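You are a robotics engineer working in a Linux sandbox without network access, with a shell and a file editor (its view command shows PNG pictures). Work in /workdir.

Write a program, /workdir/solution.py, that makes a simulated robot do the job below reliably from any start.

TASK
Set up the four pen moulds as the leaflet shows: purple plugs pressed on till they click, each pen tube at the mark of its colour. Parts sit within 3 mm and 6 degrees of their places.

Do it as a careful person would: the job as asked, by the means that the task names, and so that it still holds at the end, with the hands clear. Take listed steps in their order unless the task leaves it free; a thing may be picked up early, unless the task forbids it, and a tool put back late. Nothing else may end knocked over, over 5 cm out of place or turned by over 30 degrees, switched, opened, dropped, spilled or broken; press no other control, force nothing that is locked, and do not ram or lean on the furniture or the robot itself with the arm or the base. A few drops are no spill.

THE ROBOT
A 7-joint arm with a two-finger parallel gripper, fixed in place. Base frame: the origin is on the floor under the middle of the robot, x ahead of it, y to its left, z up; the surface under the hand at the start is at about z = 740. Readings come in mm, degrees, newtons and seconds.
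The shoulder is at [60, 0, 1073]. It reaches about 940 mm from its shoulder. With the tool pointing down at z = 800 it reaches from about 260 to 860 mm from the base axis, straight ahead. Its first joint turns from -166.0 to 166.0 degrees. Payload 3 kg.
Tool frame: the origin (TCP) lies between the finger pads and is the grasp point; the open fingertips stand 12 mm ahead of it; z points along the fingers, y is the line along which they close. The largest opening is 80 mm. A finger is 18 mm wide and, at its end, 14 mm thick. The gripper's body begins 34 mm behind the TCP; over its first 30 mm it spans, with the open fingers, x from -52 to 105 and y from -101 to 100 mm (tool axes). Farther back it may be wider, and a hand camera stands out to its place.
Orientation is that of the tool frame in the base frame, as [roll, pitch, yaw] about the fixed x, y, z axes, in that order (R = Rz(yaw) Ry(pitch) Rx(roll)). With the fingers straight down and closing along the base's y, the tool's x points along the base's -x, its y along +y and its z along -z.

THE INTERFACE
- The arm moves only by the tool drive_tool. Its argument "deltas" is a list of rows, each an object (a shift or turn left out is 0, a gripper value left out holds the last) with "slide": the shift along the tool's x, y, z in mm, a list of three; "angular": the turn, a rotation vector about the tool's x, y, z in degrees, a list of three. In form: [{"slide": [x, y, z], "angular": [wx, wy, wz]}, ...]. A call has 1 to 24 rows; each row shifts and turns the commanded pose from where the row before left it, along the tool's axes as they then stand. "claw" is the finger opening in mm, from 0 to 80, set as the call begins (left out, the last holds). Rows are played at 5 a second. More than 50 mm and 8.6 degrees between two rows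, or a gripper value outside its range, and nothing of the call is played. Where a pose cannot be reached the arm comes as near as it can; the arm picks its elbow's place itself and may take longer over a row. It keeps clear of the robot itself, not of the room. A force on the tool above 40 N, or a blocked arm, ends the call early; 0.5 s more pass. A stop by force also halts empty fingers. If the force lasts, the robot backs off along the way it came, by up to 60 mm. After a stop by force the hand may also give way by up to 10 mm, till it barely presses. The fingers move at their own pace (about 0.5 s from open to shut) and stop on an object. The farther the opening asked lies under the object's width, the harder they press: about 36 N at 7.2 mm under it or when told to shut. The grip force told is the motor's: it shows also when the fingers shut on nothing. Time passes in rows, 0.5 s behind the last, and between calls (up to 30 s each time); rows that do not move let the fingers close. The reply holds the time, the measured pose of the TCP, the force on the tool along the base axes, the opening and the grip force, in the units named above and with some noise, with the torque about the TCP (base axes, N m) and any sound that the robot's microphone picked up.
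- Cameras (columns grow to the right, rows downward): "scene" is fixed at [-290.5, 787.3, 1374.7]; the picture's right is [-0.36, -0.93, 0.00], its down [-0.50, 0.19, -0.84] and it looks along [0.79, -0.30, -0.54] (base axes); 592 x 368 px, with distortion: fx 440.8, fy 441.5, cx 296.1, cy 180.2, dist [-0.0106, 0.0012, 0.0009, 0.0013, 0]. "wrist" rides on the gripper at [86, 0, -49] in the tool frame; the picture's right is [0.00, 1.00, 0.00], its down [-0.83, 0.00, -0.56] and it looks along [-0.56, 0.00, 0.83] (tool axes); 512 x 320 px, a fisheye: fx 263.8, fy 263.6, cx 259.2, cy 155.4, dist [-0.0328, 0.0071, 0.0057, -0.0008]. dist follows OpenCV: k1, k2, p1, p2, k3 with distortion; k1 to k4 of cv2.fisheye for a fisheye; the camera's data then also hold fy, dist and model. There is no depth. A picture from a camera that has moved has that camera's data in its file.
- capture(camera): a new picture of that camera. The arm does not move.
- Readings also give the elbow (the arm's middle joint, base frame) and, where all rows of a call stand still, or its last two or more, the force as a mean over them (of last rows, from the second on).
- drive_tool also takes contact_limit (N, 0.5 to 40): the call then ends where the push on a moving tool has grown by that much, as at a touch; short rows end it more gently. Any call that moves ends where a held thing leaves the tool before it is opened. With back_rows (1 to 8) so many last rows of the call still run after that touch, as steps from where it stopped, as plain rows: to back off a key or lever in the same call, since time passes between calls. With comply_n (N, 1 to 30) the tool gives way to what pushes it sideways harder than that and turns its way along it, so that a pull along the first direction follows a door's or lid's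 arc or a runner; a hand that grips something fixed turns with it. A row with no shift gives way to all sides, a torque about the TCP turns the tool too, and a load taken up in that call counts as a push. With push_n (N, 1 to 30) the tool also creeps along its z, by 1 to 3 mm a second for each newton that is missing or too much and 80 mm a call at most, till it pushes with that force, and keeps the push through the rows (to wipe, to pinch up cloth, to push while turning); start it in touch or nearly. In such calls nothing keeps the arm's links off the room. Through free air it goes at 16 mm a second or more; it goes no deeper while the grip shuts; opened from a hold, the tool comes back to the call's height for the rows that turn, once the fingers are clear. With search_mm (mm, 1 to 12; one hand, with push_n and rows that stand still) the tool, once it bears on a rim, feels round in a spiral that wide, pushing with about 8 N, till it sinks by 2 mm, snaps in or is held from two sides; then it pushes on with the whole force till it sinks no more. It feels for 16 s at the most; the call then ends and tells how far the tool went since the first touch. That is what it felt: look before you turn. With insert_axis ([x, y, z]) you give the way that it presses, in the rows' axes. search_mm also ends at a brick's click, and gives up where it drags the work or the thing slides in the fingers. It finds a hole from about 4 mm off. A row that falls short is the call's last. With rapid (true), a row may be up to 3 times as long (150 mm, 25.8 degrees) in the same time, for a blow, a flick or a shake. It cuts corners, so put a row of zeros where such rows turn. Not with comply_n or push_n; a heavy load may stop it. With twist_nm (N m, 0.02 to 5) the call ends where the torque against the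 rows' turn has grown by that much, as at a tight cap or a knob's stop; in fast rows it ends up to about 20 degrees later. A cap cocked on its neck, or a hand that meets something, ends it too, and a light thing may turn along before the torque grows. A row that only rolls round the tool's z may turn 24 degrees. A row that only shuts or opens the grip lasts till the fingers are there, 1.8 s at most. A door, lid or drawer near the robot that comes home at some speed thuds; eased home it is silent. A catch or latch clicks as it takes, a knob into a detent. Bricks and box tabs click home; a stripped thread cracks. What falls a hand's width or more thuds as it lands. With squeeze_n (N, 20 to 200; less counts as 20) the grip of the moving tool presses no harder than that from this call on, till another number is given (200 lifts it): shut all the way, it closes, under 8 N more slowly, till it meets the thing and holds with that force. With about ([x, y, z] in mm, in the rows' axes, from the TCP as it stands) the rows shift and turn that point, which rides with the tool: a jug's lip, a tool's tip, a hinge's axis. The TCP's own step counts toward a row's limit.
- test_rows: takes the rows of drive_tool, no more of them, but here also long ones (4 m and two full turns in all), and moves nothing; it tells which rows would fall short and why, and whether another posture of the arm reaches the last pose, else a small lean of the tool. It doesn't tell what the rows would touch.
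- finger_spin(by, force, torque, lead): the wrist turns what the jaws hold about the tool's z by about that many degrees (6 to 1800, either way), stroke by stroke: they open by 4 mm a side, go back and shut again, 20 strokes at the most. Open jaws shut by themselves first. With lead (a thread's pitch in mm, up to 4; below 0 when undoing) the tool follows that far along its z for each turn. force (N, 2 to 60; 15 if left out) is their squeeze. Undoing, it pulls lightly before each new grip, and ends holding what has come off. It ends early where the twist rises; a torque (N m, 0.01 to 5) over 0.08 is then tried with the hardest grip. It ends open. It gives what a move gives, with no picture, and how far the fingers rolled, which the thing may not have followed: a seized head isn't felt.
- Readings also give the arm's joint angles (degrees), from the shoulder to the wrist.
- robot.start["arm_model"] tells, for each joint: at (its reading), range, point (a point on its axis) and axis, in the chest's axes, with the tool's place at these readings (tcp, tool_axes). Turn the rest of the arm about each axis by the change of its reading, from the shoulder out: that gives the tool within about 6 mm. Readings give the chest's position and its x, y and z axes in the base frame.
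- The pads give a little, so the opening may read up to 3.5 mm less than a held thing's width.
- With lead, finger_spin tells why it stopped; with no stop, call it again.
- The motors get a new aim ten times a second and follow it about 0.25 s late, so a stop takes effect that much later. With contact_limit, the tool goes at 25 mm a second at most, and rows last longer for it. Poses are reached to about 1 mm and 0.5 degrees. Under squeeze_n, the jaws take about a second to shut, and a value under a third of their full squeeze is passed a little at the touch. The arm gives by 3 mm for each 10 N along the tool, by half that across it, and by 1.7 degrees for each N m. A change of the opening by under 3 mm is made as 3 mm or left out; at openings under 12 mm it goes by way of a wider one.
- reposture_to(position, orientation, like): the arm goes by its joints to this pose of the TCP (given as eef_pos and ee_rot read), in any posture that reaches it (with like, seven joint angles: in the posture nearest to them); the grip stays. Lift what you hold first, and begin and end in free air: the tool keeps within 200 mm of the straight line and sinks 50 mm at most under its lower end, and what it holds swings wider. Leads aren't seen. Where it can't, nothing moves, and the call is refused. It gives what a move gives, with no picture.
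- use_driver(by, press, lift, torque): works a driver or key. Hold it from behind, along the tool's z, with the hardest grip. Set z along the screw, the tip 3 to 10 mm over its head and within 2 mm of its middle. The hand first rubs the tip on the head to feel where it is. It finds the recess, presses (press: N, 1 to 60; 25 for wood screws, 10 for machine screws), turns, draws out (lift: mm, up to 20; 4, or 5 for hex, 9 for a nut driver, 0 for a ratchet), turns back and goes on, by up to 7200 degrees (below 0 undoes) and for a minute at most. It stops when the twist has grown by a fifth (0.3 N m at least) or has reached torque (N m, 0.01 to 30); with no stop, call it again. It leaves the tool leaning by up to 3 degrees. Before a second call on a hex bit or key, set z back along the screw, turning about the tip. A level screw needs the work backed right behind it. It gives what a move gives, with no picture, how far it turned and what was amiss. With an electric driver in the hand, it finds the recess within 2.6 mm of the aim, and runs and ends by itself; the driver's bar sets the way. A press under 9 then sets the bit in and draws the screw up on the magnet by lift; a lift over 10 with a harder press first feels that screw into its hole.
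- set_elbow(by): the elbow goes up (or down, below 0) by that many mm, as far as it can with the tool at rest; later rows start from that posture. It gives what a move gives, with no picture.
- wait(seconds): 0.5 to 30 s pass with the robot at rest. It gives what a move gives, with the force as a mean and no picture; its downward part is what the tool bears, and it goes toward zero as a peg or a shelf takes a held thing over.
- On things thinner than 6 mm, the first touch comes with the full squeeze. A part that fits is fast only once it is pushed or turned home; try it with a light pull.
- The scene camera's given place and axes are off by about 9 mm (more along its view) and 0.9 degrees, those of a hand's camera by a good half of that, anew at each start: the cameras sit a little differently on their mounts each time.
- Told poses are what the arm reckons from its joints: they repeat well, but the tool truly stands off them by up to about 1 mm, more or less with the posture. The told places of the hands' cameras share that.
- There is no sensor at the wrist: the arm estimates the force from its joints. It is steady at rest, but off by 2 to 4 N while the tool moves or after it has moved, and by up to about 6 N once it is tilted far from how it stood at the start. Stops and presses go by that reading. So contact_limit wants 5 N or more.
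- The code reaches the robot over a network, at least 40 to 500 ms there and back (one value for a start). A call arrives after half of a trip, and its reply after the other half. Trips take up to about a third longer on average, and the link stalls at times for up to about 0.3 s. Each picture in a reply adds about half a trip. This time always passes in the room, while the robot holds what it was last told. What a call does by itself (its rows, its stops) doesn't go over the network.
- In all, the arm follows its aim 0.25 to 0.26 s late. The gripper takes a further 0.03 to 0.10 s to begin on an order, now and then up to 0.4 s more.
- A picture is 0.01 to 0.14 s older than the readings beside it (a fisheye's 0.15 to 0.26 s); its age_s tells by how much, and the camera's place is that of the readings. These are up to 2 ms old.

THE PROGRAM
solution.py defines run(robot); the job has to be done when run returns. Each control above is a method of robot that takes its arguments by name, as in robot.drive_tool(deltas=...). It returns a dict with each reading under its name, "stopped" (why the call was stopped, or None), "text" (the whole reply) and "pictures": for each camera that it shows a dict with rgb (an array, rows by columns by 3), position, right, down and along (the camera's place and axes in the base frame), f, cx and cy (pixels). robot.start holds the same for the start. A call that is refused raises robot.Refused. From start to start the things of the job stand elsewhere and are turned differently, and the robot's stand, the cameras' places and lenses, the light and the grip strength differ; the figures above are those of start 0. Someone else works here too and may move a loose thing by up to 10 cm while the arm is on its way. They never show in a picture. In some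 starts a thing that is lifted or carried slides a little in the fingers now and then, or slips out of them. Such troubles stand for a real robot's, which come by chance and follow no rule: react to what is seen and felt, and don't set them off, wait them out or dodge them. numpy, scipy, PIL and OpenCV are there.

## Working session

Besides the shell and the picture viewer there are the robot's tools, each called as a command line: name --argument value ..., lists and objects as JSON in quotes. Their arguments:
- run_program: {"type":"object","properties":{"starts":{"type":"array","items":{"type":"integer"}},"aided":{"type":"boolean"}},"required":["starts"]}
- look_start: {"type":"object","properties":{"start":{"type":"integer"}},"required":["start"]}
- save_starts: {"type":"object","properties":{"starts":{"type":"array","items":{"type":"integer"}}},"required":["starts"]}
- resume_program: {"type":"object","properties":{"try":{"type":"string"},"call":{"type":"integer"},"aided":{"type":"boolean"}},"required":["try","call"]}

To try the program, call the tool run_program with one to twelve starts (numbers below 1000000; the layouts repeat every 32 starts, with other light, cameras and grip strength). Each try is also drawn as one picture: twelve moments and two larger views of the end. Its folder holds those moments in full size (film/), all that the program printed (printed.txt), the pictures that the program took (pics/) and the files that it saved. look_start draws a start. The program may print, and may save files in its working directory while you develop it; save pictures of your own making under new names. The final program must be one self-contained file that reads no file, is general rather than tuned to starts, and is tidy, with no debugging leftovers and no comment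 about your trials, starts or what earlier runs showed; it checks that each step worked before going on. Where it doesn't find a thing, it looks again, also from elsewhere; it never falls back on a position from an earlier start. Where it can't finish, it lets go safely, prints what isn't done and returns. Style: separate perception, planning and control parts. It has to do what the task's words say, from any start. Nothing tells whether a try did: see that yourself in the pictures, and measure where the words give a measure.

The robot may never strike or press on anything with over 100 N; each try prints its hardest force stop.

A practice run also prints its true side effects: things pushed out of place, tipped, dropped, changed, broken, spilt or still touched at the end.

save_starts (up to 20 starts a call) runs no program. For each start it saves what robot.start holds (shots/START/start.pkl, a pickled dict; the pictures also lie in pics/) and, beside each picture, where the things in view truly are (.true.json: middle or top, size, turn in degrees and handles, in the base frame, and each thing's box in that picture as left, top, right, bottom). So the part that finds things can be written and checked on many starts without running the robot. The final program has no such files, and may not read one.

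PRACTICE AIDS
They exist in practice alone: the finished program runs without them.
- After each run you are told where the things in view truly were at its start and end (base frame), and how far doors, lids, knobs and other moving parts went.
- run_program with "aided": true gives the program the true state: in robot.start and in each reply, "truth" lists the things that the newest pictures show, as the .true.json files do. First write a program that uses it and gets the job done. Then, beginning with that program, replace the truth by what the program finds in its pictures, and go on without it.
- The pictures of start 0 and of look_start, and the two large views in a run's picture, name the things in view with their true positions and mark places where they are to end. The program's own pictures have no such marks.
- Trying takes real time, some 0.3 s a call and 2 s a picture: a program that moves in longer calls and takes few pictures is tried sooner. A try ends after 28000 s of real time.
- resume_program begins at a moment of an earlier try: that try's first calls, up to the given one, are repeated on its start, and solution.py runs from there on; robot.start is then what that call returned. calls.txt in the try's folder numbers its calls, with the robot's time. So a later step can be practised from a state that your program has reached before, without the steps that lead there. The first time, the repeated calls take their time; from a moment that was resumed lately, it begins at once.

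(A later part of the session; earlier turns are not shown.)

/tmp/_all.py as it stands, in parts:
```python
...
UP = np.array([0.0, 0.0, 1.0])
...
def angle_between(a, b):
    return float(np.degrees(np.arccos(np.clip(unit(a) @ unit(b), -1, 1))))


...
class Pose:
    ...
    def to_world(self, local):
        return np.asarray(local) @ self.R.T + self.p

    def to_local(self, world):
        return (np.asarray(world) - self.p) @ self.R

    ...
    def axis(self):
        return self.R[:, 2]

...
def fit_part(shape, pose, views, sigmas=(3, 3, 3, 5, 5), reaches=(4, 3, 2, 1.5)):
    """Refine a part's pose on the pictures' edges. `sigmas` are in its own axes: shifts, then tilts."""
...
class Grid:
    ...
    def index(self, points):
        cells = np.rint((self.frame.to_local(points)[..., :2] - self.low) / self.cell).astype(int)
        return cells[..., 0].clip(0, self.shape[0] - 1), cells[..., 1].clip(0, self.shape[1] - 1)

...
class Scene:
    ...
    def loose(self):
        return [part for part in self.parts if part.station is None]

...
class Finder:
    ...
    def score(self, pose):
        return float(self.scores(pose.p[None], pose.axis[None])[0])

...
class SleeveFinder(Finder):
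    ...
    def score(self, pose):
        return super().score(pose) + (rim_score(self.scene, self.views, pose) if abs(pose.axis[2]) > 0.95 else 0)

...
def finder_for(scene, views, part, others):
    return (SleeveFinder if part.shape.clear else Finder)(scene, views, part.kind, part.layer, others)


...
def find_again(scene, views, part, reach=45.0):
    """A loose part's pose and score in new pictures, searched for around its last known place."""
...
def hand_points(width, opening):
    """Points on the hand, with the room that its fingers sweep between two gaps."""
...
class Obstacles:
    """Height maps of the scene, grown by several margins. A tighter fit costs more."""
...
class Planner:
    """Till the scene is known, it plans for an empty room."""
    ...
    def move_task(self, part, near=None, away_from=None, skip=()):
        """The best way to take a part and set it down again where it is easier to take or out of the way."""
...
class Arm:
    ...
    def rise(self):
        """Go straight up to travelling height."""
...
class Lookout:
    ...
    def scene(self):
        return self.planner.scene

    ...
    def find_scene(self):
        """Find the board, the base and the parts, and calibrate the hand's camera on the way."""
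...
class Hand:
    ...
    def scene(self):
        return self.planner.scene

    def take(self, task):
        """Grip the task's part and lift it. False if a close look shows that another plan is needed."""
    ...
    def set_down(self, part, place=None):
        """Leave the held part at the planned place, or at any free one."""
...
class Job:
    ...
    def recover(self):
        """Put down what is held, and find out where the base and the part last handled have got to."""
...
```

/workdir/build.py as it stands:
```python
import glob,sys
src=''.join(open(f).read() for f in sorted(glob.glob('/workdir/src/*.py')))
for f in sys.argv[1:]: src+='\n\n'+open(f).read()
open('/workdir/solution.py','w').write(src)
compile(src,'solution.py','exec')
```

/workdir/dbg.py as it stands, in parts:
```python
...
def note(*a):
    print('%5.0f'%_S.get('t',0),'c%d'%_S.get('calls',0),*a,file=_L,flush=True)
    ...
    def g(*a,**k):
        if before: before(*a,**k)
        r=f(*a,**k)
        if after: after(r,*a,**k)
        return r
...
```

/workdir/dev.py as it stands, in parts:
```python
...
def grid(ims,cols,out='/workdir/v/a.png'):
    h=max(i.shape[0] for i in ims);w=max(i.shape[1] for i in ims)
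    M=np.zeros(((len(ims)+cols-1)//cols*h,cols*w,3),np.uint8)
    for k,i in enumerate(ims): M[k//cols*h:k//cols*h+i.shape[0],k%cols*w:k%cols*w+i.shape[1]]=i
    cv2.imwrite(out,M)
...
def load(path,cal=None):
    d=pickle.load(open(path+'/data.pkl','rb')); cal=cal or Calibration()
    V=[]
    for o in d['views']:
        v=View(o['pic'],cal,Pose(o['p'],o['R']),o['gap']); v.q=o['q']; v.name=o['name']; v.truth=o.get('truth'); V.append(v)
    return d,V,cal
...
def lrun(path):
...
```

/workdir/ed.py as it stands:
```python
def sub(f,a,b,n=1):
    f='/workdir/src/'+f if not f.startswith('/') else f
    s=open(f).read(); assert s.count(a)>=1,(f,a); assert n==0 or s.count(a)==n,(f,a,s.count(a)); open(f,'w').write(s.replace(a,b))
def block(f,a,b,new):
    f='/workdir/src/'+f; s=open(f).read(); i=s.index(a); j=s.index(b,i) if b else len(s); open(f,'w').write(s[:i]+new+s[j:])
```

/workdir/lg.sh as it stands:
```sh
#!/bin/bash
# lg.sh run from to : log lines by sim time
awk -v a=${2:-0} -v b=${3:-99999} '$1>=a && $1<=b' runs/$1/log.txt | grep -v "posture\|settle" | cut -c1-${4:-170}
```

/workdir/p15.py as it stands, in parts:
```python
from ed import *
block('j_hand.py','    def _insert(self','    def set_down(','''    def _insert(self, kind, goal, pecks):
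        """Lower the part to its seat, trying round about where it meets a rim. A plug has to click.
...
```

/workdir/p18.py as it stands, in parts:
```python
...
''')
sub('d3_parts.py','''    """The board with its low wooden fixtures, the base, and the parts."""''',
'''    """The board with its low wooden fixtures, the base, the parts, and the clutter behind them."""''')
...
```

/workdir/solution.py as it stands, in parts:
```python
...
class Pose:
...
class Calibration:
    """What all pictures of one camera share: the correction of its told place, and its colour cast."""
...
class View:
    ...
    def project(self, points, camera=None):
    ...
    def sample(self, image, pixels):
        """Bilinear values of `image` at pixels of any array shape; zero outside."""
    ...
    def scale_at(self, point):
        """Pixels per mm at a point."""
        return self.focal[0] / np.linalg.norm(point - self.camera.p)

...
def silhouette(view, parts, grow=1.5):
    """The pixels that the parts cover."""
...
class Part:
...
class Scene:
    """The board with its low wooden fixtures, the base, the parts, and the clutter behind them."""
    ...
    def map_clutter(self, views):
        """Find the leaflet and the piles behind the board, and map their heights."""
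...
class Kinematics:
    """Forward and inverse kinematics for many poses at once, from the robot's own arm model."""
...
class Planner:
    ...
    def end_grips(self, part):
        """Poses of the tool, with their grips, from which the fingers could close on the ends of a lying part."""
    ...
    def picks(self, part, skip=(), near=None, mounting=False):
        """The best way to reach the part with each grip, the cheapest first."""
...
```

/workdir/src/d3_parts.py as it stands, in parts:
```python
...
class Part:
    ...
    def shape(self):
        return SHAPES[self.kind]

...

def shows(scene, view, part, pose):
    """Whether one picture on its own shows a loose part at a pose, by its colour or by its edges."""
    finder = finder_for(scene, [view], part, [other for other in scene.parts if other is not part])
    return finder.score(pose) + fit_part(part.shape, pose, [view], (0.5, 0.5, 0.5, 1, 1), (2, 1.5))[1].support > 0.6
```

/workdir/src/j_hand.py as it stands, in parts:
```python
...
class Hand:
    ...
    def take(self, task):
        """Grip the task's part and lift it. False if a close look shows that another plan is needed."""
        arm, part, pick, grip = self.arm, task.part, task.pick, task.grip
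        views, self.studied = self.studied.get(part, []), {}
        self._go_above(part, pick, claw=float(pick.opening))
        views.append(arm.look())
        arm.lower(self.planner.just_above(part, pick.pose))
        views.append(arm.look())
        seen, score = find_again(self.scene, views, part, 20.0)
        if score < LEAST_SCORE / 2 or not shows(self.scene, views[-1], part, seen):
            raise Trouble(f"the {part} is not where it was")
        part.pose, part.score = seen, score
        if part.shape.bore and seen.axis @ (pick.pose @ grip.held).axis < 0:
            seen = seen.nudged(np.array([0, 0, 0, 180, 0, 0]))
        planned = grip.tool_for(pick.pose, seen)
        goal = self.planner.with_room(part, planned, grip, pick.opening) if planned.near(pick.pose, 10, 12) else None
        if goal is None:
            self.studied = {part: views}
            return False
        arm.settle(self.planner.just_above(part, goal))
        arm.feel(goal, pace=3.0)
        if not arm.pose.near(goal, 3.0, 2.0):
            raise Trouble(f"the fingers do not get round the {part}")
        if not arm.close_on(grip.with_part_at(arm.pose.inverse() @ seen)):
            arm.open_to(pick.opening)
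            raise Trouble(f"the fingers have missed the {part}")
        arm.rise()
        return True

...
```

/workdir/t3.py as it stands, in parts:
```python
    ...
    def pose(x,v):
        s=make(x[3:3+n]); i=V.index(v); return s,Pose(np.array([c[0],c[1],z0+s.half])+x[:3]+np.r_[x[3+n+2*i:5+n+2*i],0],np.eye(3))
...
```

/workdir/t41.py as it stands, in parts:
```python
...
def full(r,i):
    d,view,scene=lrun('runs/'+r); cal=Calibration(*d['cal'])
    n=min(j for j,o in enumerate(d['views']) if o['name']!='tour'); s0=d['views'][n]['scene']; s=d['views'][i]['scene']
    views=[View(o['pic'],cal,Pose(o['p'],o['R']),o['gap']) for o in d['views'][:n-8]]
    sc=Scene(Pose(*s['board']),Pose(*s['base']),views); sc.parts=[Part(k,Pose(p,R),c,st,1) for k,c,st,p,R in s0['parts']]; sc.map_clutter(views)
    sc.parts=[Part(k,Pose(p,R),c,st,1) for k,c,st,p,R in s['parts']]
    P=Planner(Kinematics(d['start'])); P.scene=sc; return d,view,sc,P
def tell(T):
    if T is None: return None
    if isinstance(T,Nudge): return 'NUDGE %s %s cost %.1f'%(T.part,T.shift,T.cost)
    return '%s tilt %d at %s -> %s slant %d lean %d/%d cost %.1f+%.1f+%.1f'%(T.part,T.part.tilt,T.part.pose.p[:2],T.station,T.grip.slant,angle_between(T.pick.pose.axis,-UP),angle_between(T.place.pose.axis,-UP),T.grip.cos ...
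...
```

resume_program --try "028_start77" --call 378 --aided true

```text
start 77: the program ran to its end; ended at 1551 s after 326 calls; force stops 0; side effects: none; picture: runs/029_start77/film.png
truly, at the start (base frame, mm): pen mould base middle [553.0, 412.0, 766.0], turned -132.0 degrees; pen tube middle [246.0, 747.0, 782.0], turned -98.0 degrees; top stopper middle [801.0, 300.0, 747.0], turned -38.0 degrees; clear sleeve middle [673.0, 60.0, 754.0], turned -10.0 degrees; pen tube middle [135.0, 718.0, 782.0], turned -164.0 degrees; top stopper middle [347.0, 428.0, 752.0], turned -93.0 degrees; clear sleeve middle [558.0, 265.0, 792.0], turned -31.0 degrees; pen tube middle [274.0, 728.0, 782.0], turned -45.0 degrees; top stopper middle [539.0, 563.0, 747.0], turned -50.0 degrees; clear sleeve middle [721.0, 340.0, 792.0], turned -170.0 degrees; pen tube middle [183.0, 649.0, 782.0], turned -19.0 degrees; top stopper middle [687.0, 249.0, 764.0], turned 112.0 degrees; clear sleeve middle [682.0, 184.0, 792.0], turned -89.0 degrees; foot plug middle [217.0, 571.0, 769.0], turned -96.0 degrees; foot plug middle [256.0, 507.0, 763.0], turned -86.0 degrees; foot plug middle [320.0, 681.0, 769.0], turned 45.0 degrees
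truly, at the end (base frame, mm): pen mould base middle [553.0, 412.0, 766.0], turned -132.0 degrees; pen tube middle [622.0, 477.0, 822.0], turned -95.0 degrees; top stopper middle [539.0, 385.0, 855.0], turned 23.0 degrees; clear sleeve middle [497.0, 338.0, 825.0], turned 63.0 degrees; pen tube middle [581.0, 431.0, 823.0], turned -161.0 degrees; top stopper middle [581.0, 431.0, 854.0], turned -88.0 degrees; clear sleeve middle [580.0, 431.0, 824.0], turned -57.0 degrees; pen tube middle [539.0, 384.0, 823.0], turned -117.0 degrees; top stopper middle [497.0, 339.0, 855.0], turned -75.0 degrees; clear sleeve middle [622.0, 477.0, 823.0], turned 148.0 degrees; pen tube middle [497.0, 339.0, 824.0], turned -16.0 degrees; top stopper middle [623.0, 477.0, 853.0], turned 115.0 degrees; clear sleeve middle [539.0, 385.0, 824.0], turned -87.0 degrees; foot plug middle [622.0, 476.0, 789.0], turned -108.0 degrees; foot plug middle [497.0, 338.0, 791.0], turned -81.0 degrees; foot plug middle [539.0, 384.0, 790.0], turned 108.0 degrees
All four moulds are set up.
real 367s cpu 51s sim 1550s calls 326 pics 72
```

```bash
cd /workdir; head -60 runs/029_start77/log.txt | cut -c1-190
```

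```text
  788 c1 TASK stopper tilt 90 at [122.  10.] r777 -> None slant 120 lean 29/30 cost 0.1+0.7+0.2 open 25
  815 c12    again v2 stopper 1.07 [ 0.   0.1 -0. ] tilt 91 err [-0.9 -1.4  0. ] tilt 91
  833 c21    again v5 stopper 0.77 [-13.6  96.6   0.2] tilt 91 err [-0.8 -0.2 -0.7] tilt 91
  833 c21 TASK sleeve tilt 0 at [  94. -277.] r795 -> None slant 0 lean 0/0 cost 0.0+0.0+0.0 open 39
  849 c27    again v7 sleeve 1.42 [ 0.2  0.2 -0. ] tilt 0 err [-0.8 -0.4 -0.6] tilt 0
  852 c28    settle [ 0.4 -0.2 -0.4] aim [0. 0. 0.]
  856 c29    feel [ 0.5  0.2 -0.2] F [-0.4 -1.2  0.7] ang 0.2
  858 c30    gap 29.0
  875 c34    feel [ 0.4 -0.3  0.1] F [ 0.4 -2.  -1.5] ang 0.3
  894 c45    again v10 sleeve 1.22 [ 0.2 -0.7 -0.9] tilt 0 err [-0.7 -0.6 -0.7] tilt 0
  894 c45 TASK stopper tilt 90 at [ 122. -362.] r854 -> None slant -97 lean 6/7 cost 0.1+0.0+0.0 open 25
  911 c51    again v12 stopper 1.08 [-0.3 -0.5  0.1] tilt 91 err [-1.1 -2.   0.2] tilt 91
  916 c53    settle [-0.   0.2 -0.1] aim [0. 0. 0.]
  918 c54    feel [0.1 0.2 0.5] F [ 0.  -1.9 -2.7] ang 0.3
  920 c55    gap 13.1
  935 c58    posture [  77.   15.    0.  124.    3.   48. -165.] [  24.   25.   54.  123.  -23.   51. -147.]
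  944 c60    feel [-0.5 -0.2  0.9] F [-0.1 -2.  -0.8] ang 0.3
  953 c63    posture [ 73.  10.   0. 134.  -0.  36. -53.] [ 36.  12.  38. 134. -13.  37. -43.]
  965 c71    again v15 stopper 0.85 [-1.3 -1.4 -0.8] tilt 91 err [-0.8 -0.2  0.1] tilt 91
  965 c71 TASK stopper tilt 90 at [-157.  240.] r556 -> 2 slant -67 lean 23/67 cost 0.2+0.2+0.9 open 25
  976 c73    posture [  96.    9.  -21.  144.  -28.    4. -138.] [  36.   12.   36.  140.  -59.   12. -116.]
  986 c78    again v17 stopper 0.87 [0.8 0.6 0.2] tilt 91 err [0.  0.3 0.3] tilt 91
  988 c79    settle [-0.6 -0.4 -0.6] aim [0. 0. 0.]
  992 c80    feel [-0.3 -0.3 -0.7] F [ 0.2 -0.5 -1.2] ang 0.3
  993 c81    gap 12.7
 1004 c84    posture [  21.   28.    0.  105.   65.   83. -133.] [ -10.   34.   38.  106.   50.   71. -126.]
 1006 c86    held v18 0.0 gap 12.7 stopper true [-1.5 -0.3  0.1] tilt 1/0 
 1006 c86    base v18 [0. 0. 0. 0. 0. 0.] 0.00 0
 1012 c89    held v19 0.0 gap 12.7 stopper true [-0.8  0.4  0.3] tilt 1/0 
 1012 c89    base v19 [ 0.  -1.3  0.   0.   0.   0. ] 0.64 42
 1032 c99    base v22 [ 0.2  0.   0.  -0.   0.1  0. ] 0.97 364
 1032 c99    base v22 [ 0.8  2.1 -0.4  0.4  0.4 -1.3] 0.52 365
 1032 c99    base v22 [ 0.2 -4.   0.  -0.   0.1  0. ] 0.97 366
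 1043 c103    held v23 0.0 gap 12.7 stopper true [-1.1  0.5  0.2] tilt 1/0 
 1043 c103    base v23 [0. 0. 0. 0. 0. 0.] 0.00 0
 1050 c106    held v24 0.0 gap 12.7 stopper true [-1.6 -0.1  0.6] tilt 1/0 
 1050 c106    base v24 [-0.2 -1.3  0.   0.   0.   0. ] 0.74 43
 1052 c107    feel [-0.5  0.4  0.6] F [ 0.5 -3.1  2.1] ang 0.4
 1054 c108    settle [-0.4  0.1  0.6] aim [0. 0. 0.]
 1056 c109    feel [-0.3  0.8  9.2] F [ 0.9 -3.3  4.8] ang 0.5
 1062 c113    push went 8.0 side [ 0.  -0.2] F [ 1.7  0.5 -1.2]
 1068 c117    height v25 stopper 2 None 1
 1081 c123    base v27 [ 0.3  1.2 -0.1  0.1 -0.1 -0. ] 0.97 261
 1081 c123    base v27 [-0.1  0.5 -0.7  0.4  0.1  0.2] 0.58 269
 1081 c123    base v27 [ 0.3 -2.8 -0.2  0.1 -0.2 -0.1] 0.96 247
 1081 c123    height v27 stopper 2 -0.9 2
 1081 c123 TASK NUDGE stopper by [-89.1  80.4   0. ] cost 2.8
 1100 c126    settle [ 0.2 -0.   0.4] aim [0. 0. 0.]
 1104 c127    feel [0.5 0.1 0.1] F [-0.5 -1.7 -1.9] ang 0.3
 1132 c140    again v30 stopper 0.94 [ 1.8 -3.3  0. ] tilt 91 err [-0.7 -0.3  0.3] tilt 91
 1132 c140 TASK stopper tilt 90 at [174. 202.] r855 -> None slant 90 lean 15/0 cost 1.3+0.6+0.0 open 35
 1148 c146    again v32 stopper 0.81 [-0.1 -0.4 -0.4] tilt 91 err [-0.8 -0.6 -0.1] tilt 91
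 1150 c147    settle [0.3 0.  0.1] aim [0. 0. 0.]
 1153 c148    feel [-0.8  0.6 -0.8] F [-1.8 -0.6 -0.6] ang 0.3
 1156 c149    gap 23.0
 1174 c153    feel [-0.2 -0.3 -0.3] F [-0.5 -1.8  1.4] ang 0.2
 1193 c164    again v35 stopper 0.83 [ 1.   0.5 -0.5] tilt 91 err [ 0.2 -0.6  0.3] tilt 91
 1193 c164 TASK stopper tilt 90 at [-155.  239.] r558 -> 3 slant -67 lean 23/66 cost 0.2+0.2+0.9 open 25
 1212 c171    again v37 stopper 0.86 [0.2 1.  0. ] tilt 91 err [0.4 0.4 0.3] tilt 91
 1216 c173    settle [-0.2  0.3 -0.6] aim [0. 0. 0.]
```

```bash
cd /workdir && cat > x6.py <<'EOF'
_rng=np.random.default_rng(5)
def _work(job):
    job.lookout.find_scene(); P=job.planner; eg=Planner.end_grips; Planner.grips=lambda s,p:iter(())
    for n in range(8):
        parts=[p for p in job.scene.loose() if p.kind in('tube','stopper') and abs(p.tilt-90)<6]
        tubes=[p for p in parts if p.kind=='tube']
        parts=tubes if tubes and n%3==0 else [p for p in parts if p.kind=='stopper'] or parts
        if not parts: break
        part=parts[_rng.integers(len(parts))]; lean=_rng.choice([0,15,25,35,45]); aside=_rng.choice([0,4,6,8])
        Planner.end_grips=lambda s,p:((a,g) for a,g in eg(s,p) if abs(angle_between(a.axis,-UP)-lean)<6 and abs(abs(g.held.p[0])-aside)<1 and (lean<20 or g.held.p[2]>8.5))
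        try:
            for _ in range(2):
                task=P.move_task(part)
                if task is None: note('END none',lean,aside); break
                note('END',part,'lean',lean,task.grip.held.p); job.part=part
                if job.hand.take(task):
                    job.hand.set_down(part,task.place); note('END ok'); break
        except Trouble as t: pass
        job.part=part; job.recover()
open('/dev/null','w')
_old=Job.work
def _w(job):
    Job.reviewed=0
    try: _work(job)
    except Exception: note(traceback.format_exc())
Job.work=_w
Job.finish=lambda job:job.arm.rise()
EOF
cat dbg.py x6.py > /tmp/_b.py; python3 build.py /tmp/_b.py; for r in runs/02[56]_*; do echo -n "$r "; grep -E "TASK (stopper|.*tube) tilt (8[5-9]|9[0-5])" $r/log.txt | grep -v "\-155\|\-15[0-9]\." | awk '{print ($5=="tube"?"T":"s")}' | tr -d '\n'; echo; done | awk 'length($2)>2'
```

```text
runs/025_start42 TTTs
runs/025_start45 ssss
runs/025_start51 ssss
runs/026_start59 TTTTssgrep: warning: stray \ before -
grep: warning: stray \ before -
grep: warning: stray \ before -
grep: warning: stray \ before -
grep: warning: stray \ before -
grep: warning: stray \ before -
grep: warning: stray \ before -
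grep: warning: stray \ before -
grep: warning: stray \ before -
grep: warning: stray \ before -
grep: warning: stray \ before -
grep: warning: stray \ before -
grep: warning: stray \ before -
grep: warning: stray \ before -
grep: warning: stray \ before -
grep: warning: stray \ before -
grep: warning: stray \ before -
grep: warning: stray \ before -
grep: warning: stray \ before -
grep: warning: stray \ before -
grep: warning: stray \ before -
grep: warning: stray \ before -
grep: warning: stray \ before -
grep: warning: stray \ before -
```

run_program --starts '[42,45,59]' --aided true

```text
start 42: the program ran to its end; ended at 253 s after 155 calls; force stops 0; side effects: none; picture: runs/030_start42/film.png
truly, at the start (base frame, mm): pen mould base middle [582.0, 381.0, 767.0], turned -45.0 degrees; pen tube middle [333.0, 713.0, 782.0], turned -74.0 degrees; top stopper middle [533.0, 294.0, 747.0], turned -44.0 degrees; clear sleeve middle [909.0, 170.0, 792.0], turned 109.0 degrees; pen tube middle [307.0, 744.0, 748.0], turned -141.0 degrees; top stopper middle [822.0, 61.0, 764.0], turned -122.0 degrees; clear sleeve middle [786.0, 167.0, 792.0], turned -73.0 degrees; pen tube middle [393.0, 642.0, 782.0], turned -166.0 degrees; top stopper middle [674.0, 457.0, 764.0], turned -24.0 degrees; clear sleeve middle [880.0, 329.0, 754.0], turned 135.0 degrees; pen tube middle [318.0, 566.0, 782.0], turned -113.0 degrees; top stopper middle [846.0, 165.0, 764.0], turned -26.0 degrees; clear sleeve middle [632.0, 136.0, 755.0], turned 136.0 degrees; foot plug middle [362.0, 540.0, 769.0], turned -94.0 degrees; foot plug middle [462.0, 520.0, 769.0], turned 45.0 degrees; foot plug middle [420.0, 602.0, 769.0], turned -143.0 degrees
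truly, at the end (base frame, mm): pen mould base middle [582.0, 381.0, 767.0], turned -45.0 degrees; pen tube middle [333.0, 713.0, 782.0], turned -74.0 degrees; top stopper middle [533.0, 294.0, 747.0], turned -44.0 degrees; clear sleeve middle [909.0, 170.0, 792.0], turned 109.0 degrees; pen tube middle [307.0, 744.0, 748.0], turned -141.0 degrees; clear sleeve middle [786.0, 167.0, 792.0], turned -73.0 degrees; pen tube middle [393.0, 642.0, 782.0], turned -166.0 degrees; top stopper middle [674.0, 457.0, 764.0], turned -24.0 degrees; clear sleeve middle [880.0, 329.0, 754.0], turned 135.0 degrees; pen tube middle [318.0, 566.0, 782.0], turned -113.0 degrees; top stopper middle [846.0, 165.0, 764.0], turned -26.0 degrees; clear sleeve middle [632.0, 136.0, 755.0], turned 136.0 degrees; foot plug middle [362.0, 540.0, 769.0], turned -94.0 degrees; foot plug middle [462.0, 520.0, 769.0], turned 45.0 degrees; foot plug middle [420.0, 602.0, 769.0], turned -143.0 degrees; foot plug middle [566.0, 537.0, 769.0], turned -104.0 degrees
real 170s cpu 52s sim 253s calls 155 pics 51

start 45: the program ran to its end; ended at 201 s after 130 calls; force stops 0; side effects: none; picture: runs/030_start45/film.png
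truly, at the start (base frame, mm): pen mould base middle [553.0, 412.0, 766.0], turned -132.0 degrees; pen tube middle [245.0, 747.0, 782.0], turned -98.0 degrees; top stopper middle [801.0, 300.0, 747.0], turned -38.0 degrees; clear sleeve middle [673.0, 60.0, 754.0], turned -10.0 degrees; pen tube middle [134.0, 718.0, 782.0], turned -164.0 degrees; top stopper middle [347.0, 428.0, 752.0], turned -92.0 degrees; clear sleeve middle [558.0, 265.0, 792.0], turned -31.0 degrees; pen tube middle [274.0, 728.0, 782.0], turned -45.0 degrees; top stopper middle [539.0, 563.0, 747.0], turned -50.0 degrees; clear sleeve middle [721.0, 340.0, 792.0], turned -170.0 degrees; pen tube middle [182.0, 649.0, 782.0], turned -19.0 degrees; top stopper middle [687.0, 249.0, 764.0], turned 112.0 degrees; clear sleeve middle [682.0, 185.0, 792.0], turned -89.0 degrees; foot plug middle [217.0, 571.0, 769.0], turned -96.0 degrees; foot plug middle [256.0, 507.0, 763.0], turned -86.0 degrees; foot plug middle [320.0, 681.0, 769.0], turned 45.0 degrees
truly, at the end (base frame, mm): pen mould base middle [553.0, 412.0, 766.0], turned -132.0 degrees; pen tube middle [245.0, 747.0, 782.0], turned -98.0 degrees; top stopper middle [801.0, 300.0, 747.0], turned -38.0 degrees; clear sleeve middle [673.0, 60.0, 754.0], turned -10.0 degrees; pen tube middle [134.0, 718.0, 782.0], turned -164.0 degrees; top stopper middle [347.0, 428.0, 752.0], turned -92.0 degrees; clear sleeve middle [558.0, 265.0, 792.0], turned -31.0 degrees; pen tube middle [274.0, 728.0, 782.0], turned -45.0 degrees; top stopper middle [539.0, 563.0, 747.0], turned -50.0 degrees; clear sleeve middle [721.0, 340.0, 792.0], turned -170.0 degrees; pen tube middle [182.0, 649.0, 782.0], turned -19.0 degrees; top stopper middle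 [687.0, 249.0, 764.0], turned 112.0 degrees; clear sleeve middle [682.0, 185.0, 792.0], turned -89.0 degrees; foot plug middle [217.0, 571.0, 769.0], turned -96.0 degrees; foot plug middle [320.0, 681.0, 769.0], turned 45.0 degrees; foot plug middle [366.0, 636.0, 769.0], turned 45.0 degrees
real 131s cpu 31s sim 201s calls 130 pics 43

start 59: the program ran to its end; ended at 206 s after 131 calls; force stops 0; side effects: none; picture: runs/030_start59/film.png
truly, at the start (base frame, mm): pen mould base middle [600.0, 293.0, 767.0], turned -46.0 degrees; pen tube middle [349.0, 592.0, 782.0], turned -83.0 degrees; top stopper middle [497.0, 257.0, 747.0], turned -48.0 degrees; clear sleeve middle [734.0, 101.0, 792.0], turned 9.0 degrees; pen tube middle [276.0, 606.0, 748.0], turned -137.0 degrees; top stopper middle [595.0, 159.0, 748.0], turned 116.0 degrees; clear sleeve middle [858.0, 73.0, 792.0], turned -157.0 degrees; pen tube middle [450.0, 594.0, 782.0], turned -89.0 degrees; top stopper middle [687.0, 300.0, 764.0], turned 62.0 degrees; clear sleeve middle [785.0, -69.0, 755.0], turned 136.0 degrees; pen tube middle [387.0, 500.0, 782.0], turned -132.0 degrees; top stopper middle [909.0, 152.0, 764.0], turned -127.0 degrees; clear sleeve middle [908.0, 235.0, 754.0], turned -46.0 degrees; foot plug middle [429.0, 404.0, 769.0], turned 45.0 degrees; foot plug middle [481.0, 433.0, 769.0], turned 44.0 degrees; foot plug middle [472.0, 498.0, 769.0], turned -59.0 degrees
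truly, at the end (base frame, mm): pen mould base middle [600.0, 293.0, 767.0], turned -46.0 degrees; top stopper middle [497.0, 257.0, 747.0], turned -48.0 degrees; clear sleeve middle [734.0, 101.0, 792.0], turned 9.0 degrees; pen tube middle [276.0, 606.0, 748.0], turned -137.0 degrees; top stopper middle [595.0, 159.0, 748.0], turned 116.0 degrees; clear sleeve middle [858.0, 73.0, 792.0], turned -157.0 degrees; top stopper middle [687.0, 300.0, 764.0], turned 62.0 degrees; clear sleeve middle [785.0, -69.0, 755.0], turned 136.0 degrees; top stopper middle [909.0, 152.0, 764.0], turned -127.0 degrees; clear sleeve middle [908.0, 235.0, 754.0], turned -46.0 degrees; foot plug middle [481.0, 433.0, 769.0], turned 44.0 degrees; foot plug middle [545.0, 483.0, 769.0], turned 127.0 degrees; black work board middle [618.0, 311.0, 752.0], turned -46.0 degrees
real 132s cpu 30s sim 206s calls 131 pics 43
```

```bash
cd /workdir && tail -n 12 runs/030_start45/log.txt | cut -c1-170
```

```text
  121 c76 END none 15 8
  132 c85    again v27 stopper 0.88 [ 0.   0.1 -0. ] tilt 91 err [-2.2  0.4  0.8] tilt 91
  132 c85 END none 15 4
  146 c94    again v30 stopper 1.05 [ 0.3  0.5 -0.3] tilt 91 err [-0.8  0.2  0.7] tilt 91
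  146 c94 END none 25 0
  162 c103    again v33 stopper 0.88 [ 0.2 -0.2 -0. ] tilt 91 err [-2.   0.2  0.8] tilt 91
  162 c103 END none 0 0
  176 c112    again v36 stopper 0.94 [ 0.3  0.5 -0. ] tilt 91 err [-0.4  0.6  0.7] tilt 91
  176 c112 END none 45 0
  187 c121    again v39 stopper 0.90 [-0.3 -0.2  0. ] tilt 91 err [-0.7  0.5  0.7] tilt 91
  187 c121 END none 35 0
  201 c130    again v42 stopper 0.92 [-0.  -0.1 -0. ] tilt 91 err [-2.   0.1  0.8] tilt 91
```

```bash
cd /workdir && grep -c "END ok" runs/030_*/log.txt; grep END runs/030_start42/log.txt runs/030_start59/log.txt | cut -c1-120; cat > t81.py <<'EOF'
from t41 import *
d=pickle.load(open('runs/030_start45/data.pkl','rb')); n=min(j for j,o in enumerate(d['views']) if o['scene'])
d,view,scene=lrun('runs/030_start45'); cal=Calibration(*d['cal']); s=d['views'][n]['scene']
sc=Scene(Pose(*s['board']),Pose(*s['base']),[view(i) for i in range(n-8)]); sc.parts=[Part(k,Pose(p,R),c,st,1) for k,c,st,p,R in s['parts']]; sc.map_clutter([view(i) for i in range(n-8)])
P=Planner(Kinematics(d['start'])); P.scene=sc
for part in sc.parts:
    if part.kind=='stopper':
        E=list(P.end_grips(part)); P.grips=lambda p:iter(()); pk=P.picks(part)
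        print(part.tilt,part.pose.p,len(E),len(pk),tell(P.move_task(part)))
EOF
python3 t81.py; grep -n "def end_grips" -A16 solution.py | head -30; tail -30 solution.py | head -12
```

```text
runs/030_start42/log.txt:0
runs/030_start45/log.txt:0
runs/030_start59/log.txt:0
runs/030_start42/log.txt:  126 c83 END none 35 8
runs/030_start42/log.txt:  158 c92 END none 0 8
runs/030_start42/log.txt:  173 c101 END none 25 6
runs/030_start42/log.txt:  185 c110 END none 35 4
runs/030_start42/log.txt:  199 c119 END none 45 0
runs/030_start42/log.txt:  214 c128 END none 15 4
runs/030_start42/log.txt:  226 c137 END none 25 4
runs/030_start42/log.txt:  240 c146 END none 0 0
runs/030_start59/log.txt:   78 c59 END none 35 8
runs/030_start59/log.txt:  107 c68 END none 45 4
runs/030_start59/log.txt:  121 c77 END none 35 4
runs/030_start59/log.txt:  133 c86 END none 45 0
runs/030_start59/log.txt:  148 c95 END none 15 6
runs/030_start59/log.txt:  162 c104 END none 0 0
runs/030_start59/log.txt:  174 c113 END none 0 0
runs/030_start59/log.txt:  190 c122 END none 45 0
0.00011459665254114654 [686.6  249.87 764.66] 0 0 None
90.99977945463174 [799.92 299.68 747.98] 286 0 None
90.99931984077068 [536.89 562.51 747.98] 286 0 None
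0.00011459347208369784 [346.22 427.73 752.64] 0 0 None
1511:    def end_grips(self, part):
1512-        """Poses of the tool, with their grips, from which the fingers could close on the ends of a lying part."""
1513-        shape, heading = part.shape, np.degrees(np.arctan2(part.pose.axis[1], part.pose.axis[0]))
1514-        if part.kind not in ("tube", "stopper") or abs(part.tilt - 90) > 6:
1515-            return
1516-        for side, lean, aside in itertools.product((-90, 90), range(-50, 51, 5), np.arange(-8, 9, 2)):
1517-            R = hand_axes(heading + side, lean)
1518-            corner = FINGER_HALF * abs(R[2, 0]) + aside * R[2, 0]
1519-            ahead = FINGERTIP + (shape.radius - 1.3 - corner) / R[2, 2]
1520-            if ahead < FINGERTIP:
1521-                pose = Pose(part.pose.p - R @ (aside, 0, ahead), R)
1522-                cost = 1.0 + abs(aside) / 10 + max(ahead - 8, 0) / 5
1523-                yield pose, EndGrip(part.kind, pose.inverse() @ part.pose, shape.length, cost, False)
1524-
1525-    def picks(self, part, skip=(), near=None, mounting=False):
1526-        """The best way to reach the part with each grip, the cheapest first."""
1527-        options = [(pose, grip) for pose, grip in itertools.chain(self.grips(part), self.end_grips(part))
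        c=_J[0].arm.calibration
        pickle.dump(dict(views=_V,start=robot.start,cal=(c.mount,c.white)),open('data.pkl','wb'))
        print('real %.0fs cpu %.0fs sim %.0fs calls %d pics %d'%(time.time()-t,time.process_time(),_S.get('t',0),_S['calls'],len(_V)))
_rng=np.random.default_rng(5)
def _work(job):
    job.lookout.find_scene(); P=job.planner; eg=Planner.end_grips; Planner.grips=lambda s,p:iter(())
    for n in range(8):
        parts=[p for p in job.scene.loose() if p.kind in('tube','stopper') and abs(p.tilt-90)<6]
        tubes=[p for p in parts if p.kind=='tube']
        parts=tubes if tubes and n%3==0 else [p for p in parts if p.kind=='stopper'] or parts
        if not parts: break
        part=parts[_rng.integers(len(parts))]; lean=_rng.choice([0,15,25,35,45]); aside=_rng.choice([0,4,6,8])
```

```bash
cd /workdir && cat >> t81.py <<'EOF'
part=[p for p in sc.parts if p.kind=='stopper'][1]; O=Obstacles(sc,part.pose.p,[part]); print(sc.table,sc.board.to_local(part.pose.p),part.pose.axis@sc.board.R)
for pose,g in list(P.end_grips(part))[::23]:
    pts=pose.to_world(hand_points(g.width,g.width+6)); bad=pts[:,2]<O.maps[0][O.grid.index(pts)]
    print(round(angle_between(pose.axis,-UP)),g.held.p,bad.sum(),pose.to_local(pts[bad]).mean(0) if bad.any() else '',pts[:,2].min().round(1),O.maps[0][O.grid.index(pts[bad])].max() if bad.any() else '')
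EOF
python3 t81.py | tail -15
```

```text
0.00011459347208369784 [346.22 427.73 752.64] 0 0 None
740.3308726105854 [ 121.3  -362.5    -4.35] [ 1.    0.04 -0.02]
50 [-8.    0.    3.55] 20 [ -7.7  -26.78   4.1 ] 741.8 752.8309
30 [ 2.   -0.   11.19] 21 [  0.  -26.1  12. ] 741.8 752.8309
15 [ 4.   -0.    9.06] 30 [ 32.03 -22.52  -4.37] 741.8 832.8979
0 [-4.   0.   5.8] 53 [ 49.85 -19.87 -31.7 ] 741.8 832.8979
10 [6.   0.   6.23] 60 [ 52.05 -18.74 -37.04] 741.8 832.8979
25 [2.   0.   8.42] 66 [ 45.98 -18.5  -41.76] 741.8 832.8979
45 [8.   0.   4.23] 182 [ 65.52 -10.57 -60.29] 704.3 832.8979
30 [-8.    0.    5.42] 44 [-25.98  25.3  -37.67] 741.8 832.8979
15 [-6.    0.    6.39] 22 [-2.5  25.88  7.55] 741.8 832.8979
5 [ 4.   -0.    6.91] 21 [-0.  26.1 12. ] 741.8 752.8309
10 [-4.  0.  8.] 21 [-0.  26.1 12. ] 741.8 752.8309
20 [6.   0.   6.49] 21 [-0.  26.1 12. ] 741.8 752.8309
40 [6.   0.   6.42] 82 [ 78.48   5.73 -34.83] 714.0 752.8309
```

```bash
cd /workdir && cat > x6.py <<'EOF'
_rng=np.random.default_rng(5)
def _work(job):
    job.lookout.find_scene(); P=job.planner; eg=Planner.end_grips; gr=Planner.grips
    def do(part):
        try:
            for _ in range(2):
                task=P.move_task(part)
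                if task is None: note('END none'); return
                note('END',part,type(task.grip).__name__,'lean %d'%angle_between(task.pick.pose.axis,-UP),task.grip.held.p); job.part=part
                if job.hand.take(task):
                    job.hand.set_down(part,task.place); note('END ok'); break
        except Trouble as t: pass
        job.part=part; job.recover()
    for kind in ('stopper','tube'):
        parts=[p for p in job.scene.loose() if p.kind==kind and abs(p.tilt-90)<6]
        if not parts: continue
        part=parts[0]; Planner.grips,Planner.end_grips=gr,eg; do(part); Planner.grips=lambda s,p:iter(())
        for lean,aside in [(20,8),(35,2),(20,6),(40,0),(0,8),(30,4)][:6 if kind=='stopper' else 4]:
            Planner.end_grips=lambda s,p:((a,g) for a,g in eg(s,p) if abs(angle_between(a.axis,-UP)-lean)<6 and abs(abs(g.held.p[0])-aside)<1 and (lean<20 or g.held.p[2]>9.5))
            if part not in job.scene.parts: part=min((p for p in job.scene.loose() if p.kind==kind),key=lambda p:np.linalg.norm(p.pose.p-part.pose.p))
            do(part)
def _w(job):
    try: _work(job)
    except Exception: note(traceback.format_exc())
Job.work=_w
Job.finish=lambda job:job.arm.rise()
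EOF
cat dbg.py x6.py > /tmp/_b.py; python3 build.py /tmp/_b.py
```

```text
(no output)
```

run_program --starts '[42,59]' --aided true

```text
start 42: the program ran to its end; ended at 394 s after 215 calls; force stops 0; side effects: none; picture: runs/031_start42/film.png
truly, at the start (base frame, mm): pen mould base middle [582.0, 381.0, 767.0], turned -45.0 degrees; pen tube middle [333.0, 713.0, 782.0], turned -74.0 degrees; top stopper middle [533.0, 294.0, 747.0], turned -44.0 degrees; clear sleeve middle [909.0, 170.0, 792.0], turned 109.0 degrees; pen tube middle [307.0, 744.0, 748.0], turned -141.0 degrees; top stopper middle [822.0, 61.0, 764.0], turned -122.0 degrees; clear sleeve middle [786.0, 167.0, 792.0], turned -73.0 degrees; pen tube middle [393.0, 642.0, 782.0], turned -166.0 degrees; top stopper middle [674.0, 457.0, 764.0], turned -24.0 degrees; clear sleeve middle [880.0, 329.0, 754.0], turned 135.0 degrees; pen tube middle [318.0, 566.0, 782.0], turned -113.0 degrees; top stopper middle [846.0, 165.0, 764.0], turned -26.0 degrees; clear sleeve middle [632.0, 136.0, 755.0], turned 136.0 degrees; foot plug middle [362.0, 540.0, 769.0], turned -94.0 degrees; foot plug middle [462.0, 520.0, 769.0], turned 45.0 degrees; foot plug middle [420.0, 602.0, 769.0], turned -143.0 degrees
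truly, at the end (base frame, mm): pen mould base middle [582.0, 381.0, 767.0], turned -45.0 degrees; pen tube middle [333.0, 713.0, 782.0], turned -74.0 degrees; top stopper middle [434.0, 347.0, 747.0], turned 115.0 degrees; clear sleeve middle [909.0, 170.0, 792.0], turned 109.0 degrees; pen tube middle [307.0, 744.0, 748.0], turned -141.0 degrees; top stopper middle [822.0, 61.0, 764.0], turned -122.0 degrees; clear sleeve middle [786.0, 167.0, 792.0], turned -73.0 degrees; pen tube middle [393.0, 642.0, 782.0], turned -166.0 degrees; top stopper middle [674.0, 457.0, 764.0], turned -24.0 degrees; clear sleeve middle [880.0, 329.0, 754.0], turned 135.0 degrees; pen tube middle [318.0, 566.0, 782.0], turned -113.0 degrees; top stopper middle [846.0, 165.0, 764.0], turned -26.0 degrees; clear sleeve middle [632.0, 136.0, 755.0], turned 136.0 degrees; foot plug middle [362.0, 540.0, 769.0], turned -94.0 degrees; foot plug middle [462.0, 520.0, 769.0], turned 45.0 degrees; foot plug middle [420.0, 602.0, 769.0], turned -143.0 degrees
real 217s cpu 58s sim 394s calls 215 pics 57

start 59: the program ran to its end; ended at 607 s after 308 calls; force stops 0; side effects: none; picture: runs/031_start59/film.png
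truly, at the start (base frame, mm): pen mould base middle [600.0, 293.0, 767.0], turned -46.0 degrees; pen tube middle [349.0, 592.0, 782.0], turned -83.0 degrees; top stopper middle [497.0, 257.0, 747.0], turned -48.0 degrees; clear sleeve middle [734.0, 101.0, 792.0], turned 9.0 degrees; pen tube middle [276.0, 606.0, 748.0], turned -137.0 degrees; top stopper middle [595.0, 159.0, 748.0], turned 116.0 degrees; clear sleeve middle [858.0, 73.0, 792.0], turned -157.0 degrees; pen tube middle [450.0, 594.0, 782.0], turned -89.0 degrees; top stopper middle [687.0, 300.0, 764.0], turned 62.0 degrees; clear sleeve middle [785.0, -69.0, 755.0], turned 136.0 degrees; pen tube middle [387.0, 500.0, 782.0], turned -132.0 degrees; top stopper middle [909.0, 152.0, 764.0], turned -127.0 degrees; clear sleeve middle [908.0, 235.0, 754.0], turned -46.0 degrees; foot plug middle [429.0, 404.0, 769.0], turned 45.0 degrees; foot plug middle [481.0, 433.0, 769.0], turned 44.0 degrees; foot plug middle [472.0, 498.0, 769.0], turned -59.0 degrees
truly, at the end (base frame, mm): pen mould base middle [600.0, 293.0, 767.0], turned -46.0 degrees; pen tube middle [349.0, 592.0, 782.0], turned -83.0 degrees; top stopper middle [453.0, 261.0, 747.0], turned -65.0 degrees; clear sleeve middle [734.0, 101.0, 792.0], turned 9.0 degrees; pen tube middle [262.0, 460.0, 748.0], turned 180.0 degrees; top stopper middle [595.0, 159.0, 748.0], turned 116.0 degrees; clear sleeve middle [858.0, 73.0, 792.0], turned -157.0 degrees; pen tube middle [450.0, 594.0, 782.0], turned -89.0 degrees; top stopper middle [687.0, 300.0, 764.0], turned 62.0 degrees; clear sleeve middle [785.0, -69.0, 755.0], turned 136.0 degrees; pen tube middle [387.0, 500.0, 782.0], turned -132.0 degrees; top stopper middle [909.0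, 152.0, 764.0], turned -127.0 degrees; clear sleeve middle [908.0, 235.0, 754.0], turned -46.0 degrees; foot plug middle [429.0, 404.0, 769.0], turned 45.0 degrees; foot plug middle [481.0, 433.0, 769.0], turned 44.0 degrees; foot plug middle [472.0, 498.0, 769.0], turned -59.0 degrees
real 345s cpu 52s sim 607s calls 308 pics 69
```

```bash
cd /workdir && for r in runs/031_*; do echo $r; grep -E "END|gap|TROUBLE|stopped|heard|Error" $r/log.txt | cut -c1-110; done
```

```text
runs/031_start42
  122 c83 END stopper Grip lean 0 [-7.5  0.   6. ]
  158 c92    gap 12.9
  174 c98 END ok
  186 c107 END stopper EndGrip lean 15 [-8.   0.  10.1]
  205 c117    gap 22.6
  222 c123 END ok
  234 c132 END none
  234 c132 END stopper EndGrip lean 15 [-6.   0.   9.6]
  256 c142    gap 22.6
  273 c148 END ok
  285 c157 END none
  285 c157 END stopper EndGrip lean 0 [-8.   0.   5.8]
  301 c164 TROUBLE the stopper is not where it was
  315 c174 END stopper EndGrip lean 25 [ 4.  -0.  11.2]
  337 c184    gap 23.0
  354 c190 END ok
  365 c199 END yellow tube Grip lean 7 [-1.   0.   6.9]
  380 c205 TROUBLE the yellow tube is not where it was
  394 c215 END none
  394 c215 END none
  394 c215 END none
  394 c215 END none
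runs/031_start59
   77 c59 END stopper Grip lean 0 [-7.5  0.   6. ]
  111 c68    gap 13.0
  127 c74 END ok
  139 c83 END stopper EndGrip lean 15 [ 8.   0.  10.1]
  160 c93    gap 22.9
  177 c99 END ok
  188 c108 END none
  188 c108 END stopper EndGrip lean 15 [6.  0.  9.6]
  209 c117    gap 22.9
  225 c123 END ok
  236 c132 END none
  236 c132 END stopper EndGrip lean 0 [-8.  -0.   5.8]
  260 c143    gap 22.9
  275 c149 END ok
  286 c158 END stopper EndGrip lean 25 [ 4.   0.  11.2]
  308 c168    gap 23.6
  324 c174 END ok
  336 c183 END yellow tube Grip lean 0 [18.  0.  6.]
  358 c194    gap 14.2
  378 c200 END ok
  391 c209 END yellow tube EndGrip lean 15 [ 8.   0.  10.1]
  412 c218    gap 59.5
  430 c224 END ok
  442 c233 END yellow tube EndGrip lean 30 [ 2.   0.  11.2]
  463 c242    gap 59.7
  488 c249 END ok
  500 c258 END yellow tube EndGrip lean 15 [ 6.  -0.   9.6]
  519 c267    gap 59.5
  539 c273 END ok
  551 c282 END yellow tube EndGrip lean 35 [-0.   0.  10.7]
  573 c292    gap 59.7
  594 c299 END ok
```

```bash
cd /workdir && ./lg.sh 031_start42 284 316 | cut -c1-170; ./lg.sh 031_start42 364 395 | cut -c1-170; echo; grep -B3 -A3 "not where" runs/025_start42/log.txt | cut -c1-170; cat t36.py; grep -c "not where it was" runs/02[456]_*/log.txt | grep -v ":0" | tr '\n' ' '
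```

```text
  285 c157    again v41 stopper 0.95 [-0.5  0.8 -0.1] tilt 91 err [ 0.3 -0.8  1.6] tilt 91
  285 c157 END none
  285 c157 END stopper EndGrip lean 0 [-8.   0.   5.8]
  301 c164    again v43 stopper 0.26 [0.6 0.  0.2] tilt 91 err [ 58.9 -29.7   1.8] tilt 91
  301 c164 TROUBLE the stopper is not where it was
  315 c174    again v46 stopper 0.92 [-58.9  29.2  -0. ] tilt 91 err [-0.6 -0.6  1.6] tilt 91
  315 c174 END stopper EndGrip lean 25 [ 4.  -0.  11.2]
  365 c199    again v51 stopper 0.99 [ 1.1  1.4 -0. ] tilt 91 err [-0.2 -0.3  1.6] tilt 91
  365 c199 END yellow tube Grip lean 7 [-1.   0.   6.9]
  380 c205    again v53 yellow tube 0.55 [-1.2  1.8  0.1] tilt 90 err [ 0.5 -0.6  0.6] tilt 90
  380 c205 TROUBLE the yellow tube is not where it was
  394 c215    again v56 yellow tube 0.85 [-1.5  1.7  0.1] tilt 90 err [ 0.2 -0.7  0.6] tilt 90
  394 c215 END none
  394 c215 END none
  394 c215 END none
  394 c215 END none

  563 c332    again v72 yellow tube 1.21 [-3.1  1.7 -1.4] tilt 90 err [-0.2 -0.1 -0.2] tilt 90
  563 c332 TASK yellow tube tilt 89 at [-156.  243.] r559 -> 1 slant -52 lean 37/52 cost 0.0+0.3+1.5 open 25
  576 c338    again v74 yellow tube 0.32 [-0.  -0.2  0.5] tilt 90 err [-53.2  73.7   0.3] tilt 90
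  576 c338 TROUBLE the yellow tube is not where it was
  586 c343    posture [ 60.  17.   0. 121.   1.  58.   4.] [ 26.  20.  36. 120. -12.  59.  14.]
  590 c346    posture [ 57.   8.   0. 137.  -0.  35. -53.] [ 12.  11.  44. 137. -13.  36. -44.]
  591 c348    again v77 yellow tube 1.03 [ 52.4 -74.1   0.3] tilt 90 err [-0.8 -0.1  0.1] tilt 90
from dev import *
d,view,scene=lrun('runs/'+sys.argv[1])
ims=[]
for i in map(int,sys.argv[2:]):
    v=view(i); sc=scene(min(i+1,len(d['views'])-1))
    im=show(v,np.zeros((0,3)),s=1.5)
    for p in sc.loose():
        if v.camera.to_local(p.pose.p)[2]>0: im=show(v,p.shape.contour(p.pose,v.camera.p)[0][::4],im=im,s=1.5)
    cv2.putText(im,str(i),(8,24),0,.8,(0,255,255),2); ims.append(im)
grid(ims,2)
runs/024_start33/log.txt:1 runs/024_start44/log.txt:1 runs/025_start42/log.txt:1 runs/025_start51/log.txt:1 runs/025_start53/log.txt:1 runs/026_start54/log.txt:1 runs/026_start55/log.txt:1 runs/026_start59/log.txt:1 runs/026_start63/log.txt:1 runs/026_start64/log.txt:1 
```

```bash
cd /workdir && python3 t36.py 031_start42 52 53; cat > t82.py <<'EOF'
from t41 import *
import dev
# all takes whose part had not moved: the margin of the 'shows' test
d,view,sc,P=full('031_start42',53); part=min(sc.loose(),key=lambda p:np.linalg.norm(p.pose.p-[307,744,748]))
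V=[view(52),view(53)]; seen,score=find_again(sc,V,part,20.)
for v in V:
    f=finder_for(sc,[v],part,[o for o in sc.parts if o is not part]); print(score,f.score(seen),fit_part(part.shape,seen,[v],(0.5,0.5,0.5,1,1),(2,1.5))[1])
EOF
python3 t82.py
```

```text
0.5503483500165226 0.7121354352307888 Fit(x=array([-0.06,  0.24,  0.03,  0.61, -0.12]), support=0.646752655506134, count=126, spread=array([0.46, 0.15, 0.24, 0.42, 0.9 ]))
0.5503483500165226 0.0 Fit(x=array([-0.02, -0.12,  0.02,  0.19, -0.11]), support=0.245497465133667, count=126, spread=array([0.41, 0.12, 0.32, 0.31, 0.76]))
```

View /workdir/v/a.png

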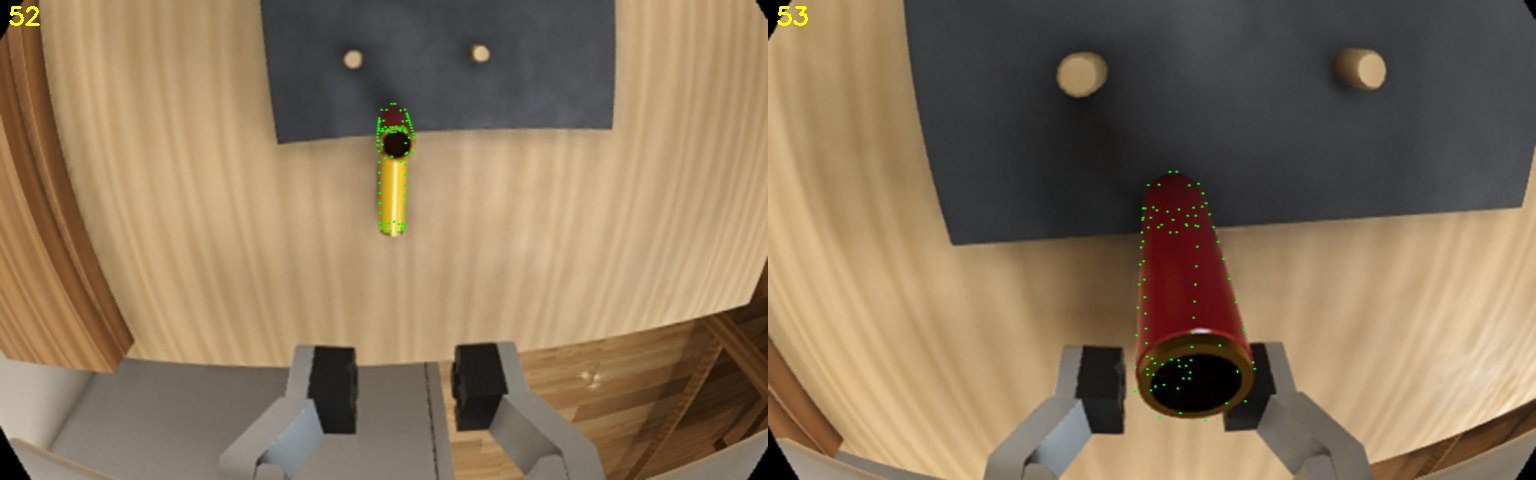

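```bash
cd /workdir && cat > p20.py <<'EOF'
from ed import *
block('d3_parts.py','def shows(scene, view, part, pose):',None,'''def shows(scene, views, part, pose):
    """Whether the latest picture with a free sight of a pose shows a loose part there, by its colour or its edges."""
    others = [other for other in scene.parts if other is not part]

    def in_sight(view):
        nearer = [other for other in others if not other.shape.clear
                  and view.scale_at(other.pose.p) > view.scale_at(pose.p)]
        pixels = view.project(pose.to_world(part.shape.probes))
        return view.sample(silhouette(view, nearer).astype(np.float32), pixels).mean() < 0.6

    view = next(filter(in_sight, reversed(views)), views[-1])
    edges = fit_part(part.shape, pose, [view], (0.5, 0.5, 0.5, 1, 1), (2, 1.5))[1].support
    return finder_for(scene, [view], part, others).score(pose) + edges > 0.6
''')
sub('j_hand.py','shows(self.scene, views[-1], part, seen)','shows(self.scene, views, part, seen)')
EOF
python3 p20.py; cat >> t82.py <<'EOF'
print(shows(sc,V,part,seen))
d,view,sc,P=full('031_start42',43); part=min(sc.loose(),key=lambda p:np.linalg.norm(p.pose.p-[460,320,748]))
V=[view(42),view(43)]; seen,score=find_again(sc,V,part,20.); print(part,score,shows(sc,V,part,seen))
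EOF
python3 t82.py | tail -2; python3 build.py; python3 unused.py; awk 'length>120' solution.py; python3 build.py dbg.py
```

```text
True
stopper 0.2612934846002725 False
unused ['run']
contour {'full'}
contour {'full'}
contour {'full'}
```

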